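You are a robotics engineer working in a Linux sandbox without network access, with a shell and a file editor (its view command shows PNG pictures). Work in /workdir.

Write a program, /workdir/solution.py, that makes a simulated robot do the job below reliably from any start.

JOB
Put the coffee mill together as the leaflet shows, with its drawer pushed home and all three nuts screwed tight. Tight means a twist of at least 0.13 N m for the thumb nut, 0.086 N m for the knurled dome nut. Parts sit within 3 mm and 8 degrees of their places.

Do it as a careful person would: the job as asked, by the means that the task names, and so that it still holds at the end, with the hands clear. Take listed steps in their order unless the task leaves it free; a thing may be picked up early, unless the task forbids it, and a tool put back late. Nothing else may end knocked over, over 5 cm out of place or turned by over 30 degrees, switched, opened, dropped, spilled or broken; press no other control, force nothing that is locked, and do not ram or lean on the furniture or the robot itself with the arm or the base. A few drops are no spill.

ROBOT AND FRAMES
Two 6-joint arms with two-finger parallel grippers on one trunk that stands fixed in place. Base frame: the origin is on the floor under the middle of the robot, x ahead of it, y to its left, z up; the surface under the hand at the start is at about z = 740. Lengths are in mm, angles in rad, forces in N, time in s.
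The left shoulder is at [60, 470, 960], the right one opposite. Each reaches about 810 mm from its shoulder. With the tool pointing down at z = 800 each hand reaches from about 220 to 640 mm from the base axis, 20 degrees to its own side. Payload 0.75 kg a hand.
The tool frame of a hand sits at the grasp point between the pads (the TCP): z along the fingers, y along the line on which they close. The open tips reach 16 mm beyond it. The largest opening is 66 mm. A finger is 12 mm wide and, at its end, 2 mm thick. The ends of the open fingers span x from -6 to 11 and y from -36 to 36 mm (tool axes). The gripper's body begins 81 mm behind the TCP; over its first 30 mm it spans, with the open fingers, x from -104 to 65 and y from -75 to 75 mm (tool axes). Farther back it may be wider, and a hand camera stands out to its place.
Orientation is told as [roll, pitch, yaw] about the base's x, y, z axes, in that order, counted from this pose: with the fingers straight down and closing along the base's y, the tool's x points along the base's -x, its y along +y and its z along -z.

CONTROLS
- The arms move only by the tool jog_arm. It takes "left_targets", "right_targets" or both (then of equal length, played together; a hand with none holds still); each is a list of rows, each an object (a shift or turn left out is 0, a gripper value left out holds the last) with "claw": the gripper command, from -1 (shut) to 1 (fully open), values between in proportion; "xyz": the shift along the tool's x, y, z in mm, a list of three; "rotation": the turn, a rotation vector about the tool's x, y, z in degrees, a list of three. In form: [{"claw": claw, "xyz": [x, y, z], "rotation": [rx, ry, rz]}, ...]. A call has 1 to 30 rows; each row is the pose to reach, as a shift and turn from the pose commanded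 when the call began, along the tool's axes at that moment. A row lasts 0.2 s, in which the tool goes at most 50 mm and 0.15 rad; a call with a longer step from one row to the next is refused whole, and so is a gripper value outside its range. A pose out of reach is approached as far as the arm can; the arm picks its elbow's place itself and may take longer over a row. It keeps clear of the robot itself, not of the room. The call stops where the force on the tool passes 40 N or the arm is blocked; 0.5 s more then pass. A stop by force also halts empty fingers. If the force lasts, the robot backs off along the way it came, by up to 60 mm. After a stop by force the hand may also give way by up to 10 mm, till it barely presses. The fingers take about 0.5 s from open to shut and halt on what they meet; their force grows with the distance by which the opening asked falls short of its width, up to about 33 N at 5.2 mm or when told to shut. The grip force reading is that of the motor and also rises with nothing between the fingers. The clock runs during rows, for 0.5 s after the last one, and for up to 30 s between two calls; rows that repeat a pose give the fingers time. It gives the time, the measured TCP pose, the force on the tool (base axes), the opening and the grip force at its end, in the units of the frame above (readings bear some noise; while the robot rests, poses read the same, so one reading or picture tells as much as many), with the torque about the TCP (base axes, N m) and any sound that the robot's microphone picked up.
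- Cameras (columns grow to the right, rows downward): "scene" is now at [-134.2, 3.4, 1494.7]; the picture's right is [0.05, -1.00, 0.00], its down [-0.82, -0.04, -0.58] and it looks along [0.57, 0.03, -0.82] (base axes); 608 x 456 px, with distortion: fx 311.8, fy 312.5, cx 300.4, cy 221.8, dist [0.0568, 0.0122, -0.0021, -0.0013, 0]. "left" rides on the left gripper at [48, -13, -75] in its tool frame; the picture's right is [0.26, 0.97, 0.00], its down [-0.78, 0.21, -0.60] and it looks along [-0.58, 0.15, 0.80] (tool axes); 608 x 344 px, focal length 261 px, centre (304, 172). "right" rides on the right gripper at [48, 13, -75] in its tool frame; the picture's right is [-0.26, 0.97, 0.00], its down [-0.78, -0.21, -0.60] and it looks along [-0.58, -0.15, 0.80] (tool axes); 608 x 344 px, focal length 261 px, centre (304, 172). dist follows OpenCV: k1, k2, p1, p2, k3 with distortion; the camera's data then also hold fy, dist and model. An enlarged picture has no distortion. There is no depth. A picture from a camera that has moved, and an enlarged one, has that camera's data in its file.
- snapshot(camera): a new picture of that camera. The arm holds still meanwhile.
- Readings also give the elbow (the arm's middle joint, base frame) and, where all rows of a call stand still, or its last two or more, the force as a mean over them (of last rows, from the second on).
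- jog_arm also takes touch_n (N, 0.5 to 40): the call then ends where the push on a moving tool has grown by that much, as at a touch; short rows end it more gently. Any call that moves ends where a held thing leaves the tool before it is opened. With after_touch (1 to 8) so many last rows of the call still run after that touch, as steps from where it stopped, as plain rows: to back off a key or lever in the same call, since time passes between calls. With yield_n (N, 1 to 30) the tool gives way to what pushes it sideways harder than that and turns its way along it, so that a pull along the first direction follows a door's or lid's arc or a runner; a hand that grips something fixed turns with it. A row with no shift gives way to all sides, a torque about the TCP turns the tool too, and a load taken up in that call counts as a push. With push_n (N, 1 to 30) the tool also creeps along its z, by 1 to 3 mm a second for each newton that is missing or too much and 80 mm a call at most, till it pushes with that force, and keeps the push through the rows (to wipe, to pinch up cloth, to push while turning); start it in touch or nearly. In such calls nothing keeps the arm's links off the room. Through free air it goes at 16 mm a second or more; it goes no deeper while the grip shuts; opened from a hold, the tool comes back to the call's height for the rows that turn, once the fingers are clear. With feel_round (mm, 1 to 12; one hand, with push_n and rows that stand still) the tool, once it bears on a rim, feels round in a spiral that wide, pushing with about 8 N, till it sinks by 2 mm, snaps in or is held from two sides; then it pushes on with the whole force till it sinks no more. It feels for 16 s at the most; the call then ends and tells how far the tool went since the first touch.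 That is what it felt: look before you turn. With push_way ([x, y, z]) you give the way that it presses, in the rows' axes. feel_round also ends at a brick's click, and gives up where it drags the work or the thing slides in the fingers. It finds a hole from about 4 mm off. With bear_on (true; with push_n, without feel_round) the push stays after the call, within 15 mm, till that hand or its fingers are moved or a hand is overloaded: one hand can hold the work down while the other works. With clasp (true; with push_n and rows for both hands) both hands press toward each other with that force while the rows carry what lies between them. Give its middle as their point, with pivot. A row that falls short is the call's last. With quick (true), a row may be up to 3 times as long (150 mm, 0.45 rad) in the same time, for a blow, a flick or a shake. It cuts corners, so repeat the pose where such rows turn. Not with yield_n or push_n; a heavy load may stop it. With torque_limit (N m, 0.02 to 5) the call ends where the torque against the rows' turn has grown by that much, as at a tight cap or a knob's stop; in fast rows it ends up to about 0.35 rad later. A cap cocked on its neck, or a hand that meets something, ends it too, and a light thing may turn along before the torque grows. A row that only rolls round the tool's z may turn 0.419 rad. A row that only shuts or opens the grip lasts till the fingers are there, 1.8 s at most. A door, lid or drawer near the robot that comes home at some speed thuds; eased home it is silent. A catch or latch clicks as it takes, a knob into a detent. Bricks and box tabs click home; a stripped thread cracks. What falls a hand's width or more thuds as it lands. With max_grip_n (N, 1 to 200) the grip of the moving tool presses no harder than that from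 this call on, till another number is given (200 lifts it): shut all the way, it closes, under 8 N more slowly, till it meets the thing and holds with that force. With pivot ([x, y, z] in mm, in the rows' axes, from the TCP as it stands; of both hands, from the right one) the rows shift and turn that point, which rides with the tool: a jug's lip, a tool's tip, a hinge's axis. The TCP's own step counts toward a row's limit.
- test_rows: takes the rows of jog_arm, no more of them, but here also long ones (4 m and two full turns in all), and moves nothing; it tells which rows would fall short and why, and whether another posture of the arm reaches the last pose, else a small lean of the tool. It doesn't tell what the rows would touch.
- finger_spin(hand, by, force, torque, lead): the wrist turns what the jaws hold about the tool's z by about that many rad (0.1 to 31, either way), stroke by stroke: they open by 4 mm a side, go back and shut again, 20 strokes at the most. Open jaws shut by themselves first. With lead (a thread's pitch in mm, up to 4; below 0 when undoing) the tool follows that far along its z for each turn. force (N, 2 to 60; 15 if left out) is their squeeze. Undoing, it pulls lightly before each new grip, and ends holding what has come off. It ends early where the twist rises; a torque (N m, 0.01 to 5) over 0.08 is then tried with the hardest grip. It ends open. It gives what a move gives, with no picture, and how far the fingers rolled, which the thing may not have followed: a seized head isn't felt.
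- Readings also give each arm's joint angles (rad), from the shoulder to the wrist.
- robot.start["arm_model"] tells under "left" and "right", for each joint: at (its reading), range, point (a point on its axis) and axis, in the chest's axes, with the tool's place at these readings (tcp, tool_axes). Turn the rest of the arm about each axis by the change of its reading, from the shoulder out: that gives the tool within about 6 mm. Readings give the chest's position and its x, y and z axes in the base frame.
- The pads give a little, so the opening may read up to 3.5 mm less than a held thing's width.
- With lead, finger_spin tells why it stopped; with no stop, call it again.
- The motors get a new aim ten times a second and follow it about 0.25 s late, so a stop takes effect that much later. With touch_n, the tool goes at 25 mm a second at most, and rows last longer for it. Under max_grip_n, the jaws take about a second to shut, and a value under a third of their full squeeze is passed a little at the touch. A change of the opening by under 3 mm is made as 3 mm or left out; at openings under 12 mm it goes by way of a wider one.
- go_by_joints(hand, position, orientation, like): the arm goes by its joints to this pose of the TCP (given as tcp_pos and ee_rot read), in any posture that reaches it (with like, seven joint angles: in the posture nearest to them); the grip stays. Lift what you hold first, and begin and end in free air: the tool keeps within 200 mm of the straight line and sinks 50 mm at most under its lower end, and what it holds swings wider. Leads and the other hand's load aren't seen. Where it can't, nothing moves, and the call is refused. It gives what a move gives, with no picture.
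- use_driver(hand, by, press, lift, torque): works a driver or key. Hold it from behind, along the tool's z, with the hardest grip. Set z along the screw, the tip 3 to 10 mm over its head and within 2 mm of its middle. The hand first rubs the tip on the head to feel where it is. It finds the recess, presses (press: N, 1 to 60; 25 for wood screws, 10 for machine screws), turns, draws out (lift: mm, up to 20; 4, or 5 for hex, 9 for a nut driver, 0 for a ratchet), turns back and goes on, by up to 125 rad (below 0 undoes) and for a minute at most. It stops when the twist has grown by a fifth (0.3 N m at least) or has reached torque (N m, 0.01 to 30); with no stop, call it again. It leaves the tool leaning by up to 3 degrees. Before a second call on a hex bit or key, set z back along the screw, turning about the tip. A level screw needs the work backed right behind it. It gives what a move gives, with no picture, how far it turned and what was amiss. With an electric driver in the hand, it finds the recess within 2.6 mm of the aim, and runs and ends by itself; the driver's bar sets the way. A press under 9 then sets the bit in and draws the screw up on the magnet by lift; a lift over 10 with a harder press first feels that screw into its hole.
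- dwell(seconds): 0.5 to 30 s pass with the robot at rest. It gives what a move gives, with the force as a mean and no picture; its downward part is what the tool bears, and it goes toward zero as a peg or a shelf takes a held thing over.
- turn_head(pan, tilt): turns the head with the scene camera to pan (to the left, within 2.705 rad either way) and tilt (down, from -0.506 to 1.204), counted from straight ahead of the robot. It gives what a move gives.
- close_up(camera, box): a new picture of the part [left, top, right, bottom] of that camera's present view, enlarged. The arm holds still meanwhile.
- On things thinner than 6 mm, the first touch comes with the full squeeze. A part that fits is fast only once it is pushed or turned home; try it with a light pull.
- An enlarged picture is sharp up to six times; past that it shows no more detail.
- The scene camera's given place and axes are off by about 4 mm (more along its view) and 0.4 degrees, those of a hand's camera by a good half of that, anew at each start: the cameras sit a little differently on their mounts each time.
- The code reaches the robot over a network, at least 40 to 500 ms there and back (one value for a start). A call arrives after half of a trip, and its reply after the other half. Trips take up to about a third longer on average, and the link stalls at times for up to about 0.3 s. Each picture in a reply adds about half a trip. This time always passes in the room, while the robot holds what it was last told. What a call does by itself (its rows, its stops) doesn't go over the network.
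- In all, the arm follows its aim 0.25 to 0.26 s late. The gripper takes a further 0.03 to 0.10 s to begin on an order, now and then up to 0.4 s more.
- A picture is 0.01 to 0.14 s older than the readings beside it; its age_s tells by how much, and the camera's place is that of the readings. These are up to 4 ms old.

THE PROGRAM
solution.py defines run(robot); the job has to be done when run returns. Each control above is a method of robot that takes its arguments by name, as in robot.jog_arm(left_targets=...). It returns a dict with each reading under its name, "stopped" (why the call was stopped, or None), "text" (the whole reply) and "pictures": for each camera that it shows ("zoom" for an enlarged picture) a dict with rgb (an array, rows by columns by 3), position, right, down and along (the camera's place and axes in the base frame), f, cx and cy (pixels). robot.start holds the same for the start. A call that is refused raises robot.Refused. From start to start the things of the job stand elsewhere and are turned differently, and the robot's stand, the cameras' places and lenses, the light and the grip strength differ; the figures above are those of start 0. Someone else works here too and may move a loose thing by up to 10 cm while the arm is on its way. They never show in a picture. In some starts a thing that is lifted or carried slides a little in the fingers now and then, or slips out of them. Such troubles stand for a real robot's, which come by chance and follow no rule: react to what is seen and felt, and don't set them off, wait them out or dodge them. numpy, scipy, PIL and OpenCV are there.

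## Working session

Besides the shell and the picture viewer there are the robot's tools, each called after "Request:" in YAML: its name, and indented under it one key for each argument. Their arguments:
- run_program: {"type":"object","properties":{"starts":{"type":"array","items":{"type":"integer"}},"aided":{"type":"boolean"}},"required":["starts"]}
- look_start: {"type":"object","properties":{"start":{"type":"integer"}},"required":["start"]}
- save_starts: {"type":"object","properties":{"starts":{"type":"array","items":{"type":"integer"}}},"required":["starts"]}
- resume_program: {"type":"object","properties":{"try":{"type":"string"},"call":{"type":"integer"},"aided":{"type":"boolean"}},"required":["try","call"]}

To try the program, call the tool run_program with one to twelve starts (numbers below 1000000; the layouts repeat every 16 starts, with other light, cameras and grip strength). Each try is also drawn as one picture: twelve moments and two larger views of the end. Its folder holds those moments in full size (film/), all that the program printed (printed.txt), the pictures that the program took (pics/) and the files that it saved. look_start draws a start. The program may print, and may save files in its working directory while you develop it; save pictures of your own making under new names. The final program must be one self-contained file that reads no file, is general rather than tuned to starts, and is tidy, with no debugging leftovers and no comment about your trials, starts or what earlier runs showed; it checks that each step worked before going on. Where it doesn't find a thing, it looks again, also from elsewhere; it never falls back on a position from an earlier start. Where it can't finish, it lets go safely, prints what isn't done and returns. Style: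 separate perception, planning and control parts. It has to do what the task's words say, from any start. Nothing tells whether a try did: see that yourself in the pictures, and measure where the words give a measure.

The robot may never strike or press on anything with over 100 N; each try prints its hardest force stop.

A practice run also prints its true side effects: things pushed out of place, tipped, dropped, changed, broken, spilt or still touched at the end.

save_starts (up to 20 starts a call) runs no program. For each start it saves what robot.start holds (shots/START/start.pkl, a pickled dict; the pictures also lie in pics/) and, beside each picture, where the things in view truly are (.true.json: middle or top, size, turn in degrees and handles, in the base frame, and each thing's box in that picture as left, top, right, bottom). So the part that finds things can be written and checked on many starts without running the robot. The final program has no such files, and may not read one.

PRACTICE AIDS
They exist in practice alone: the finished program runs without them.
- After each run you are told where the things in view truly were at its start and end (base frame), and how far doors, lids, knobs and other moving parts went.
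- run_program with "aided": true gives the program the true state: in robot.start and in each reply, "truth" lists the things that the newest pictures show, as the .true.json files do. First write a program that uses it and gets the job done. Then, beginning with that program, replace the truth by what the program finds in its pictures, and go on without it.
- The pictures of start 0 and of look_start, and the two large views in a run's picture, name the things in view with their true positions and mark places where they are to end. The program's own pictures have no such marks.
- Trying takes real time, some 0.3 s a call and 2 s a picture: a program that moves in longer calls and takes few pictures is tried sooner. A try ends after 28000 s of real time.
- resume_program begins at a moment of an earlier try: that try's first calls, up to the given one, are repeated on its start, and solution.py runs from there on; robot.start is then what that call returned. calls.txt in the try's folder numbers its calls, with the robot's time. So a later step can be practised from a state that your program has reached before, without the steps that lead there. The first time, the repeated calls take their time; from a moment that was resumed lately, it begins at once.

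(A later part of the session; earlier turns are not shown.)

```bash
cd /workdir && ls && wc -l src/*.py
```

```text
build.py
dev
mont.py
pics
runs
shots
solution.py
src
src_035
start0
   207 src/a_geometry.py
   112 src/b_shapes.py
   241 src/c_fit.py
    51 src/d_cameras.py
   272 src/d_survey.py
    53 src/e_kin.py
   348 src/f_plan.py
   250 src/g_hand.py
   381 src/h_job.py
   182 src/i_steps.py
    49 src/j_run.py
  2146 total
```

```bash
cd /workdir && cat src/a_geometry.py src/b_shapes.py
```

```text
from functools import cached_property, lru_cache
from itertools import product

import cv2
import numpy as np
from scipy.spatial import ConvexHull, cKDTree
from scipy.spatial.transform import Rotation

# =============================================================================
# Geometry. Lengths are in mm; a pose is a 4 x 4 matrix.
# =============================================================================

X, Y, Z = np.eye(3)
ORIGIN = np.zeros(3)
TOOL_DOWN = np.diag([-1.0, 1.0, -1.0, 1.0])


def unit(v):
    v = np.asarray(v, float)
    return v / np.maximum(np.linalg.norm(v, axis=-1, keepdims=True), 1e-12)


def length(v):
    return float(np.linalg.norm(v))


def pose_of(axes, origin):
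    pose = np.eye(4)
    pose[:3, :3], pose[:3, 3] = axes, origin
    return pose


def shift(x, y=None, z=None):
    return pose_of(np.eye(3), x if y is None else (x, y, z))


def spin(rotvec, about=(0.0, 0.0, 0.0)):
    """A turn by a rotation vector (rad) about a point."""
    axes = Rotation.from_rotvec(rotvec).as_matrix()
    return pose_of(axes, np.asarray(about) - axes @ about)


def turn(axis, degrees, about=(0.0, 0.0, 0.0)):
    return spin(unit(axis) * np.radians(degrees), about)


def inverse(pose):
    return pose_of(pose[:3, :3].T, -pose[:3, :3].T @ pose[:3, 3])


def apply(pose, points):
    return np.asarray(points, float) @ pose[:3, :3].T + pose[:3, 3]


def rotvec_of(pose):
    return Rotation.from_matrix(pose[:3, :3]).as_rotvec()


def gap(start, end):
    """Shift and rotation vector, in base axes, that lead from one pose to another."""
    return np.r_[end[:3, 3] - start[:3, 3], rotvec_of(end @ inverse(start))]


def moved(pose, step):
    """The pose after a step as gap() gives it."""
    return shift(step[:3]) @ spin(step[3:], pose[:3, 3]) @ pose


def between(start, end, share):
    return moved(start, gap(start, end) * share)


def degrees_between(a, b):
    return float(np.degrees(np.arccos(np.clip(unit(a) @ unit(b), -1.0, 1.0))))


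def wrap(degrees, period=360.0):
    return (degrees + period / 2) % period - period / 2


def heading(v):
    return float(np.degrees(np.arctan2(v[1], v[0])))


def yaw_of(pose):
    return float(np.degrees(np.arctan2(pose[1, 0] - pose[0, 1], pose[0, 0] + pose[1, 1])))


def tilt_of(pose):
    return degrees_between(pose[:3, 2], Z)


def upright(x, y, z, yaw=0.0):
    return shift(x, y, z) @ turn(Z, yaw)


def cross_matrix(v):
    return np.array([[0.0, -v[2], v[1]], [v[2], 0.0, -v[0]], [-v[1], v[0], 0.0]])


class Mesh:
    """A body made of flat four-sided faces, joined from lofts."""

    CREASE = np.cos(np.radians(33.0))

    def __init__(self, *lofts):
        corners, faces, edges, sides = [], [], [], []
        first_corner = first_face = 0
        for rings in lofts:
            count, n = rings.shape[:2]
            ring, k = np.meshgrid(np.arange(count - 1), np.arange(n), indexing="ij")
            low, low_next = ring * n + k, ring * n + (k + 1) % n
            faces.append(np.stack([low, low_next, low_next + n, low + n], -1).reshape(-1, 4) + first_corner)
            along = np.stack([low, low + n], -1), np.stack([ring * n + (k - 1) % n, low], -1)
            around = np.stack([low, low_next], -1), np.stack([(ring - 1) % (count - 1) * n + k, low], -1)
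            for ends, neighbours in (along, around):
                edges.append(ends.reshape(-1, 2) + first_corner)
                sides.append(neighbours.reshape(-1, 2) + first_face)
            corners.append(rings.reshape(-1, 3))
            first_corner += count * n
            first_face += (count - 1) * n
        self.corners = np.concatenate(corners)
        self.faces = self.corners[np.concatenate(faces)]
        self.normals = unit(np.cross(self.faces[:, 2] - self.faces[:, 0], self.faces[:, 3] - self.faces[:, 1]))
        self.offsets = np.einsum("ij,ij->i", self.normals, self.faces.mean(1))
        self.edges, self.sides = np.concatenate(edges), np.concatenate(sides)
        self.real = np.linalg.norm(np.diff(self.corners[self.edges], axis=1)[:, 0], axis=1) > 0.05
        self.crease = np.einsum("ij,ij->i", *self.normals[self.sides.T]) < self.CREASE
        self.middle = (self.corners.min(0) + self.corners.max(0)) / 2
        self.radius = float(np.linalg.norm(self.corners - self.middle, axis=1).max())

    @cached_property
    def skin(self):
        """Points all over the surface, some 4 mm apart."""
        points = []
        for a, b, c, d in self.faces:
            u = np.linspace(0, 1, 2 + int(max(length(b - a), length(c - d)) / 4))[:, None, None]
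            v = np.linspace(0, 1, 2 + int(max(length(d - a), length(c - b)) / 4))[:, None]
            points.append(((a + (b - a) * u) * (1 - v) + (d + (c - d) * u) * v).reshape(-1, 3))
        points = np.concatenate(points)
        return points[np.unique(np.round(points / 2.5), axis=0, return_index=True)[1]]

    def outline(self, eye):
        """The numbers of the edges that show as lines from a point, if nothing is in front."""
        one, other = (self.normals @ eye > self.offsets)[self.sides.T]
        return np.flatnonzero(self.real & ((one != other) | (self.crease & one)))

    def hides(self, eye, points, slack=0.4):
        """Which of the points lie behind this body, seen from a point."""
        hidden = np.zeros(len(points), bool)
        rays = points - eye
        reach = np.linalg.norm(rays, axis=1)
        rays = rays / reach[:, None]
        centre = self.middle - eye
        near = np.flatnonzero(centre @ centre - (rays @ centre) ** 2 < self.radius ** 2)
        front = self.normals @ eye > self.offsets
        if len(near) == 0 or not front.any():
            return hidden
        faces = self.faces[front] - eye
        walls = np.cross(faces, np.roll(faces, -1, 1)).astype(np.float32)
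        close = rays[near].astype(np.float32)
        inside = close @ walls[:, 0].T <= 0
        for k in (1, 2, 3):
            inside &= close @ walls[:, k].T <= 0
        ray, face = np.nonzero(inside)
        normals = self.normals[front][face]
        facing = np.minimum(np.einsum("ij,ij->i", normals, rays[near[ray]]), -1e-9)
        depth = (self.offsets[front][face] - normals @ eye) / facing
        hidden[near[ray[(depth > 0) & (depth < reach[near[ray]] - slack)]]] = True
        return hidden


def circle(radius, z, n=24, phase=0.0):
    angles = np.radians(phase) + np.arange(n) * 2 * np.pi / n
    return np.stack([radius * np.cos(angles), radius * np.sin(angles), np.full(n, z)], 1)


def polygon(across, sides, z, angles, phase=0.0):
    """Points at these angles on a regular polygon that has a flat facing the angle phase."""
    off = np.radians(wrap(np.asarray(angles, float) - phase, 360.0 / sides))
    radius = across / 2 / np.cos(off)
    angles = np.radians(angles)
    return np.stack([radius * np.cos(angles), radius * np.sin(angles), np.full(len(angles), z)], 1)


def rectangle(xs, ys, z):
    return np.array([[xs[0], ys[0], z], [xs[1], ys[0], z], [xs[1], ys[1], z], [xs[0], ys[1], z]], float)


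def capped(*rings):
    """A loft through rings, listed upwards on the outside, and closed at both ends."""
    ends = [ring.mean(0) + (ring - ring.mean(0)) * 1e-4 for ring in (rings[0], rings[-1])]
    return np.array([ends[0], *rings, ends[1]])


def looped(*rings):
    """A loft through rings, up the outside and down the inside."""
    return np.array([*rings, rings[0]])


def block(xs, ys, zs):
    return capped(rectangle(xs, ys, zs[0]), rectangle(xs, ys, zs[1]))


def lathe(profile, n=24, hollow=False):
    rings = [circle(radius, z, n) for radius, z in profile]
    return looped(*rings) if hollow else capped(*rings)

# =============================================================================
# Perception: the shapes of the parts, each standing on z = 0 as it does in the mill.
# =============================================================================

TABLE_Z = 740.0
BOARD_Z = 750.0
HERE = np.eye(4)
HEX_CORNERS = np.arange(30.0, 360.0, 60.0)
ROUND = np.arange(0.0, 360.0, 15.0)

LID_Z = 86.0
POCKET_Z = 74.0
STUD_XY = 52.0
STUD_TOP = 102.7


def box_mesh():
    """The drawer's opening faces -y."""
    angles = [30, 45, 90, 135, 150, 210, 225, 270, 315, 330]
    lid = capped(polygon(140, 4, POCKET_Z + 0.6, angles), polygon(140, 4, LID_Z - 0.1, angles),
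                 polygon(45.9, 6, LID_Z, angles), polygon(45.9, 6, POCKET_Z + 0.7, angles))
    walls = [block((-60, -29.2), (-60, 60), (9.5, 42.5)), block((29.2, 60), (-60, 60), (9.5, 42.5)),
             block((-29.2, 29.2), (30, 60), (9.5, 42.5)), block((-60, 60), (-60, 60), (42.5, POCKET_Z - 2))]
    stud = lathe([(2.8, LID_Z), (2.8, STUD_TOP - 1), (1.8, STUD_TOP)], 16)
    floor = POCKET_Z + 0.7
    washer = lathe([(16.1, floor), (16.1, floor + 0.1), (6.9, floor + 0.1), (6.9, floor)], hollow=True)
    bore = lathe([(4.6, floor), (4.6, floor + 0.1), (4.4, floor + 0.1), (4.4, floor)], hollow=True)
    return Mesh(lid, block((-70, 70), (-70, 70), (0, 9.2)), *walls, washer, bore,
                block((-25, 25), (-60.3, -60), (54.2, 66)),
                *(stud + [side * STUD_XY, side * STUD_XY, 0] for side in (1, -1)))


def drawer_mesh():
    """The knob points to -y."""
    outside, inside = ((-28, 28), (-31.6, 57)), ((-24.2, 24.2), (-32.1, 53.2))
    tray = capped(rectangle(*outside, 0), rectangle(*outside, 30.5), rectangle(*inside, 30.5), rectangle(*inside, 3.9))
    knob = lathe([(5, 0), (5, 4.9), (7.9, 4.9), (7.9, 16.1), (5, 19)], 20)
    return Mesh(tray, block((-29, 29), (-38, -31.6), (0.8, 38.2)), apply(shift(0, -38, 19.9) @ turn(X, 90), knob))


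def ring_mesh():
    return Mesh(looped(polygon(44, 6, 0, ROUND), polygon(44, 6, 24, ROUND), circle(16, 24), circle(16, 0)))


def spindle_mesh():
    return Mesh(lathe([(3, 0), (4, 1), (4, 14), (12.6, 14), (12.6, 19.5), (7.8, 36), (5, 36), (5, 85)]),
                capped(polygon(7.2, 6, 85, HEX_CORNERS), polygon(7.2, 6, 96.7, HEX_CORNERS)),
                lathe([(2.4, 96.7), (2.4, 106.7), (1.6, 107.5)], 16))


def hopper_mesh():
    """The ears lie along x, the bridge along y."""
    lofts = [lathe([(33.1, 0), (33.1, 11.9), (31.1, 11.9), (42, 41.8), (38.9, 41.8), (28, 11.9), (28, 0)], 32, True),
             lathe([(11.05, 40.8), (11.05, 51.9), (7.5, 51.9), (5.65, 49.6), (5.65, 40.8)], hollow=True)]
    ear = lathe([(11.05, 0), (11.05, 3.6), (4.7, 3.6), (3.9, 2.8), (3.9, 0)], 20, True) + X * STUD_XY * 2 ** 0.5
    for side in (HERE, turn(Z, 180)):
        for loft in (ear, block((32, 64.5), (-8, 8), (0, 3.1)), block((-5.9, 5.9), (9.5, 41.7), (42.4, 50.2))):
            lofts.append(apply(side, loft))
    return Mesh(*lofts)


def crank_mesh():
    """The hub is on the z axis, the knob towards x."""
    hub = looped(circle(10, 0), circle(10, 12), polygon(7.8, 6, 12, ROUND), polygon(7.8, 6, 0, ROUND))
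    knob = lathe([(7.5, 4.5), (11.2, 11), (12.1, 30.1), (8, 36)]) + X * 80
    return Mesh(hub, block((8.4, 85.5), (-5.45, 5.45), (0, 4.5)), knob)


def thumb_nut_mesh():
    return Mesh(lathe([(9.9, 0), (9.9, 16), (4.2, 16), (3.3, 15.1), (3.3, 0)], hollow=True))


def dome_nut_mesh():
    dome = [(10.9 * np.cos(angle), 12.95 + 8.7 * np.sin(angle)) for angle in np.radians(np.arange(0, 81, 16))]
    return Mesh(lathe([(11, 0), (11, 12.95), *dome]))


def finger_lofts(opening, root):
    """Both fingers in the tool frame, from their tips back to z = root."""
    def section(z):
        back = (16.0 - z) / 50
        inner = opening / 2 + 0.2 + 4.76 * back
        return rectangle((-1.33 - 17.7 * back, 8.67 + 9.8 * back), (inner, inner + 1.4 + 16.4 * back), z)

    finger = capped(section(root), section(16.0))
    return [finger, (finger * [1, -1, 1])[:, ::-1]]


def finger_lines(opening):
    """The fingers' ends with the notches in their faces: lines that are fixed to the hand."""
    def section(z):
        back, inner = (-1.82 - z) / 50, opening / 2 + 0.2 + 4.76 * (16.0 - z) / 50
        return rectangle((2.41 - 17.7 * back, 2.41 + 10.0 * back), (inner - 0.01, inner), z)

    notch = capped(section(-42.0), section(-1.83))
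    return Mesh(*finger_lofts(opening, -42.0), notch, (notch * [1, -1, 1])[:, ::-1])


def finger_screen(opening):
    """A little more than all that the fingers hide from the hand's camera."""
    inner = opening / 2
    blade = capped(rectangle((-34, 26), (inner + 7.6, inner + 34), -72), rectangle((-21.5, 20), (inner + 4.7, inner + 26), -38),
                   rectangle((-1.8, 9.2), (inner - 0.2, inner + 2.2), 16.5))
    knuckle = capped(rectangle((-32, 36), (inner + 9, inner + 40), -72), rectangle((-28, 36), (inner + 9, inner + 36), -54),
                     rectangle((-21.5, 20), (inner + 9, inner + 26), -38))
    return Mesh(*(side for loft in (blade, knuckle) for side in (loft, (loft * [1, -1, 1])[:, ::-1])))


BOX, DRAWER, RING, SPINDLE = box_mesh(), drawer_mesh(), ring_mesh(), spindle_mesh()
HOPPER, CRANK, THUMB_NUT, DOME_NUT = hopper_mesh(), crank_mesh(), thumb_nut_mesh(), dome_nut_mesh()
CUP = Mesh(lathe([(16, 0), (16, 14), (4.5, 14), (4.5, 0)], hollow=True))
```

```bash
cd /workdir && cat src/c_fit.py src/d_cameras.py
```

```text
# =============================================================================
# Perception: fitting the shapes to the edges in pictures.
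# =============================================================================


class View:
    """A picture without distortion, with its camera's pose."""

    def __init__(self, picture):
        self.rgb = np.asarray(picture["rgb"])
        self.size = np.array(self.rgb.shape[1::-1])
        self.focal = float(picture["f"])
        self.centre = np.array([picture["cx"], picture["cy"]], float) - 0.5
        axes = np.stack([picture["right"], picture["down"], picture["along"]], 1)
        self.pose = pose_of(Rotation.from_matrix(axes).as_matrix(), picture["position"])
        self.screens = []
        self._slopes = {}

    @property
    def eye(self):
        return self.pose[:3, 3]

    @cached_property
    def edge_map(self):
        return EdgeMap(self)

    def project(self, points):
        local = apply(inverse(self.pose), points)
        return self.centre + self.focal * local[..., :2] / np.maximum(local[..., 2:], 1.0)

    def rays(self, pixels):
        flat = (np.asarray(pixels, float) - self.centre) / self.focal
        return unit(np.concatenate([flat, np.ones_like(flat[..., :1])], -1) @ self.pose[:3, :3].T)

    def on_level(self, pixels, z):
        rays = self.rays(pixels)
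        return self.eye + rays * (z - self.eye[2]) / rays[..., 2:]

    def holds(self, pixels, border=2):
        return np.all((pixels >= border) & (pixels <= self.size - 1 - border), axis=-1)

    def slopes(self, blur):
        """The relative change of each colour per pixel, to the right and downwards."""
        if blur not in self._slopes:
            light = cv2.GaussianBlur(np.log(self.rgb.astype(np.float32) + 25.0), (0, 0), blur)
            self._slopes[blur] = [cv2.Scharr(light, -1, *way) * (blur / 13.0) for way in ((1, 0), (0, 1))]
        return self._slopes[blur]

    def halved(self):
        right, down, along, position = self.pose[:3].T
        return View({"rgb": cv2.pyrDown(self.rgb), "f": self.focal / 2, "cx": self.centre[0] / 2 + 0.5, "cy": self.centre[1] / 2 + 0.5,
                     "right": right, "down": down, "along": along, "position": position})

    def forget(self):
        """Frees what has been worked out from the picture."""
        self._slopes = {}
        self.__dict__.pop("edge_map", None)

    def hidden(self, points, bodies):
        hidden = np.zeros(len(points), bool)
        for mesh, pose in bodies:
            back, rest = inverse(pose), np.flatnonzero(~hidden)
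            hidden[rest] = mesh.hides(apply(back, self.eye), apply(back, points[rest]))
        return hidden


class Outline:
    """Evenly spaced points on the lines that some bodies show in a view."""

    def __init__(self, view, bodies, screens=(), spacing=5.0, most=700):
        ends, owners, numbers = [], [], []
        for k, (mesh, pose) in enumerate(bodies):
            edges = mesh.outline(apply(inverse(pose), view.eye))
            ends.append(apply(pose, mesh.corners[mesh.edges[edges]]))
            owners.append(np.full(len(edges), k))
            numbers.append(edges)
        ends, owners, numbers = np.concatenate(ends), np.concatenate(owners), np.concatenate(numbers)
        ahead = ((ends - view.eye) @ view.pose[:3, 2]).min(1) > 5.0
        spans = np.linalg.norm(np.diff(view.project(ends), axis=1)[:, 0], axis=1)
        total = np.r_[0.0, np.cumsum(np.minimum(spans, 2000.0) * ahead)]
        marks = np.arange(spacing / 2, total[-1], max(spacing, total[-1] / (4 * most)))
        edge = np.searchsorted(total, marks, side="right") - 1
        share = (marks - total[edge]) / (total[edge + 1] - total[edge])
        ways = ends[edge, 1] - ends[edge, 0]
        points = ends[edge, 0] + ways * share[:, None]
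        keep = np.flatnonzero(view.holds(view.project(points), 3))
        keep = keep[::1 + len(keep) // (2 * most)]
        keep = keep[~view.hidden(points[keep], [*view.screens, *screens, *bodies])]
        self.view, self.points = view, points[keep]
        self.owners, self.edges, self.shares = owners[edge[keep]], numbers[edge[keep]], share[keep]
        self.pixels = view.project(self.points)
        along = unit(view.project(self.points + unit(ways[keep]) * 0.1) - self.pixels)
        self.normals = along[:, ::-1] * [1.0, -1.0]

    def __len__(self):
        return len(self.points)

    def contrast(self, reach, blur):
        """How strong an edge along the line is at each pixel's step across it."""
        steps = np.arange(-reach, reach + 1)
        spots = (self.pixels[:, None] + self.normals[:, None] * steps[:, None]).astype(np.float32)
        side = (self.normals[:, None, ::-1] * [1.5, -1.5]).astype(np.float32)
        dx, dy = (sum(cv2.remap(slope, spots + k * side, None, cv2.INTER_LINEAR) for k in (-1, 0, 1)) / 3
                  for slope in self.view.slopes(blur))
        nx, ny = self.normals.T[:, :, None, None]
        return np.linalg.norm(dx * nx + dy * ny, axis=2), np.linalg.norm(dy * nx - dx * ny, axis=2)

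    def edges_near(self, reach, blur=1.0, count=4):
        """For each point the offsets and weights of the strongest edges within reach."""
        across, along = self.contrast(reach + 1, blur)
        before, here, after = across[:, :-2], across[:, 1:-1], across[:, 2:]
        clear = np.maximum(here - 1.5 * along[:, 1:-1] - EDGE_FLOOR, 0.0) * ((here > before) & (here >= after))
        fine = 0.5 * (before - after) / np.minimum(before - 2 * here + after, -1e-9)
        best = np.argsort(-clear, axis=1)[:, :count]
        clear = np.take_along_axis(clear, best, 1)
        return best - reach + np.clip(np.take_along_axis(fine, best, 1), -0.5, 0.5), clear / (clear + EDGE_HALF)

    def leverage(self, origin):
        """How far each point moves across its line, in pixels, per step of the bodies."""
        axes = self.view.pose[:3, :3]
        local = (self.points - self.view.eye) @ axes
        depth = local[:, 2:]
        slant = -(self.normals * local[:, :2]).sum(1, keepdims=True) / depth
        push = (self.view.focal / depth * np.hstack([self.normals, slant])) @ axes.T
        return np.hstack([push, np.cross(self.points - origin, push)])


EDGE_FLOOR = 0.012
EDGE_HALF = 0.06


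def doubt(mm, degrees, lever=(0.0, 0.0, 0.0)):
    """The covariance of a pose that may shift, and turn about a point at lever from its origin."""
    spread = np.diag(np.r_[np.ones(3) * mm, np.radians(np.ones(3) * degrees)])
    spread[:3, 3:] = cross_matrix(np.asarray(lever, float)) @ spread[3:, 3:]
    return spread @ spread.T


class Fit:
    """A pose, with the share of its outline that lies on edges and what doubt is left."""

    def __init__(self, pose, score=0.0, count=0, covariance=None):
        self.pose, self.score, self.count, self.covariance = pose, score, count, covariance


def fit_pose(views, shape, start, covariance, prior=None, screens=(), reaches=(12, 8, 5, 3, 3)):
    """Moves a shape, a list of meshes with their poses in it, onto the edges in the views."""
    prior = start if prior is None else prior
    stiffness = np.linalg.inv(covariance)
    pose, score, count, normal = start, 0.0, 0, stiffness
    for reach in reaches:
        bodies = [(mesh, pose @ place) for mesh, place in shape]
        outlines = [line for line in (Outline(view, bodies, screens) for view in views) if len(line)]
        count = sum(map(len, outlines))
        if count < 12:
            return Fit(pose, 0.0, count, covariance)
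        found = [line.edges_near(reach, 1.0 if reach < 10 else 1.6) for line in outlines]
        offsets, strengths = (np.concatenate(part) for part in zip(*found))
        leverage = np.concatenate([line.leverage(pose[:3, 3]) for line in outlines])
        step, strain = np.zeros(6), gap(prior, pose)
        for width in np.geomspace(reach / 1.5, max(0.6, reach / 6), 6):
            misses = offsets - (leverage @ step)[:, None]
            weights = strengths * np.exp(-0.5 * (misses / width) ** 2)
            weights = weights / (weights.sum(1, keepdims=True) + 0.15)
            weights = weights * (0.25 / (width ** 2 + 0.3))
            normal = leverage.T @ (leverage * weights.sum(1, keepdims=True)) + stiffness
            step = np.linalg.solve(normal, leverage.T @ (weights * offsets).sum(1) - stiffness @ strain)
        misses = offsets - (leverage @ step)[:, None]
        score = float((strengths * np.exp(-0.5 * (misses / 1.0) ** 2)).max(1).mean())
        pose = moved(pose, step)
    return Fit(pose, score, count, np.linalg.inv(normal))


class EdgeMap:
    """A view's edges, sorted by direction and widened, to slide outlines over."""

    DIRECTIONS = 12

    def __init__(self, view, shrink=2):
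        self.shrink = shrink
        dx, dy = view.slopes(1.0 if shrink < 3 else 1.6)
        xx, yy, xy = (cv2.GaussianBlur(np.einsum("ijk,ijk->ij", a, b), (0, 0), 1.0) for a, b in ((dx, dx), (dy, dy), (dx, dy)))
        even, odd = xx - yy, 2 * xy
        size = np.hypot(even, odd) + 1e-12
        even, odd, strength = even / size, odd / size, np.maximum(np.sqrt(size) - 1.5 * EDGE_FLOOR, 0.0)
        strength /= strength + EDGE_HALF
        self.layers = np.zeros((self.DIRECTIONS, *strength[::shrink, ::shrink].shape), np.float32)
        for k, (cosine, sine, _) in enumerate(circle(0.5, 0.0, self.DIRECTIONS)):
            layer = strength * cv2.pow(cv2.addWeighted(even, cosine, odd, sine, 0.5), 6)
            layer = cv2.GaussianBlur(cv2.dilate(layer, np.ones((3, 3), np.uint8)), (0, 0), 0.6 * shrink)
            self.layers[k] = layer[::shrink, ::shrink]

    def slide(self, outline, reach):
        """The outline's mean match for every shift within reach pixels, and those shifts."""
        n = int(np.ceil(reach / self.shrink))
        height, width = self.layers.shape[1:]
        angles = np.arctan2(outline.normals[:, 1], outline.normals[:, 0])
        layers = np.round(angles * self.DIRECTIONS / np.pi).astype(int) % self.DIRECTIONS
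        total = np.zeros((2 * n + 1, 2 * n + 1), np.float32)
        for layer, (x, y) in zip(layers, np.round(outline.pixels / self.shrink).astype(int)):
            left, top, right, bottom = max(x - n, 0), max(y - n, 0), min(x + n + 1, width), min(y + n + 1, height)
            total[top - y + n:bottom - y + n, left - x + n:right - x + n] += self.layers[layer, top:bottom, left:right]
        return total / max(len(outline), 1), np.arange(-n, n + 1) * self.shrink

    def best_shifts(self, outline, reach, count=1):
        total, shifts = self.slide(outline, reach)
        rows, columns = np.nonzero(total >= cv2.dilate(total, np.ones((5, 5), np.uint8)))
        order = np.argsort(-total[rows, columns])[:count]
        return [(float(total[rows[k], columns[k]]), np.array([shifts[columns[k]], shifts[rows[k]]])) for k in order]


def fit_near(views, shape, expected, covariance, reach, screens=(), rolls=(-3.0, 0.0, 3.0), scales=(1.0,)):
    """Fits a shape that may lie up to reach mm beside where it is expected."""
    view, starts = views[0], []
    edges = view.edge_map
    middle = apply(expected @ shape[0][1], shape[0][0].middle)
    ray, pixel = middle - view.eye, view.project(middle)
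    pixels = reach * view.focal / max(ray @ view.pose[:3, 2], 30.0)
    for roll in rolls:
        for scale in scales:
            pose = shift(ray * (scale - 1)) @ turn(ray, roll, middle) @ expected
            outline = Outline(view, [(mesh, pose @ place) for mesh, place in shape], screens, 6.0, 250)
            for match, offset in edges.best_shifts(outline, pixels, 2):
                starts.append((match, shift(view.rays(pixel + offset) * length(ray) * scale - ray * scale) @ pose))
    starts.sort(key=lambda start: -start[0])
    fits = [fit_pose(views, shape, pose, covariance, expected, screens) for _, pose in starts[:3]]
    return max(fits, key=lambda fit: fit.score)


def fit_best(view, shape, guesses, covariance, reach, screens=(), least_count=20):
    """Fits a shape that lies within reach mm of one of many guesses."""
    starts = []
    for guess in guesses:
        middle = apply(guess @ shape[0][1], shape[0][0].middle)
        outline = Outline(view, [(mesh, guess @ place) for mesh, place in shape], screens, 6.0, 150)
        match = view.edge_map.best_shifts(outline, reach * view.focal / length(middle - view.eye))[0][0]
        starts.append((match * min(len(outline) / least_count, 1.0), guess))
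    starts.sort(key=lambda start: -start[0])
    fits = [fit_near([view], shape, guess, covariance, reach, screens, (0.0,)) for _, guess in starts[:2]]
    return max(fits, key=lambda fit: fit.score * min(fit.count / least_count, 1.0))

# =============================================================================
# Perception: the cameras.
# =============================================================================


class Camera:
    """Takes enlarged pictures of places, given in the frame of the camera's pose."""

    def __init__(self, link, name, picture):
        self.link, self.name = link, name
        self.size = np.array(picture["rgb"].shape[1::-1], float)
        self.matrix = np.array([[picture["f"], 0, picture["cx"]], [0, picture.get("fy", picture["f"]), picture["cy"]],
                                [0, 0, 1.0]])
        self.distortion = np.asarray(picture.get("dist", np.zeros(5)), float)

    def close_up(self, pose, points=None, margin=0.0):
        """A view that holds the points, with a margin in mm; without points, the widest one."""
        low, high = np.zeros(2), self.size
        if points is not None:
            local = apply(inverse(pose), points).reshape(-1, 3)
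            local[:, 2] = np.maximum(local[:, 2], 20.0)
            pixels = cv2.projectPoints(local, np.zeros(3), np.zeros(3), self.matrix, self.distortion)[0][:, 0]
            pad = margin * self.matrix[0, 0] / local[:, 2:]
            low, high = np.clip((pixels - pad).min(0), 0, self.size), np.clip((pixels + pad).max(0), 0, self.size)
        span = self.size * np.clip(((high - low) / self.size).max(), 1 / 6, 1.0)
        corner = np.clip((low + high - span) / 2, 0, self.size - span)
        box = [int(round(value)) for value in (*corner, *(corner + span))]
        view = View(self.link.call("close_up", camera=self.name, box=box)["pictures"]["zoom"])
        view.pose = pose
        return view


def plan_view(views, xs, ys, scale):
    """Joins views from one point into one that looks straight down, with scale mm a pixel on the table."""
    eye = views[0].eye
    size = (int((ys[1] - ys[0]) / scale), int((xs[1] - xs[0]) / scale))
    plan = View({"rgb": np.zeros((size[1], size[0], 3), np.uint8), "f": (eye[2] - TABLE_Z) / scale,
                 "cx": (ys[1] - eye[1]) / scale, "cy": (xs[1] - eye[0]) / scale,
                 "right": -Y, "down": -X, "along": -Z, "position": eye})
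    total, weight = np.zeros(plan.rgb.shape, np.float32), np.full(plan.rgb.shape[:2], 1e-6, np.float32)
    corners = np.array([[0, 0], [size[0], 0], size, [0, size[1]]], np.float32)
    for view in views:
        seen = view.project(plan.on_level(corners, TABLE_Z)).astype(np.float32)
        warp = cv2.getPerspectiveTransform(seen, corners)
        ramps = [np.maximum(np.minimum(np.arange(n), np.arange(n)[::-1]) - 2.0, 0.0) for n in view.size]
        share = cv2.warpPerspective((np.minimum.outer(ramps[1], ramps[0]) ** 3).astype(np.float32), warp, size)
        total += cv2.warpPerspective(view.rgb, warp, size, flags=cv2.INTER_CUBIC) * share[..., None]
        weight += share
    plan.rgb = np.clip(total / weight[..., None] + 0.5, 0, 255).astype(np.uint8)
    return plan
```

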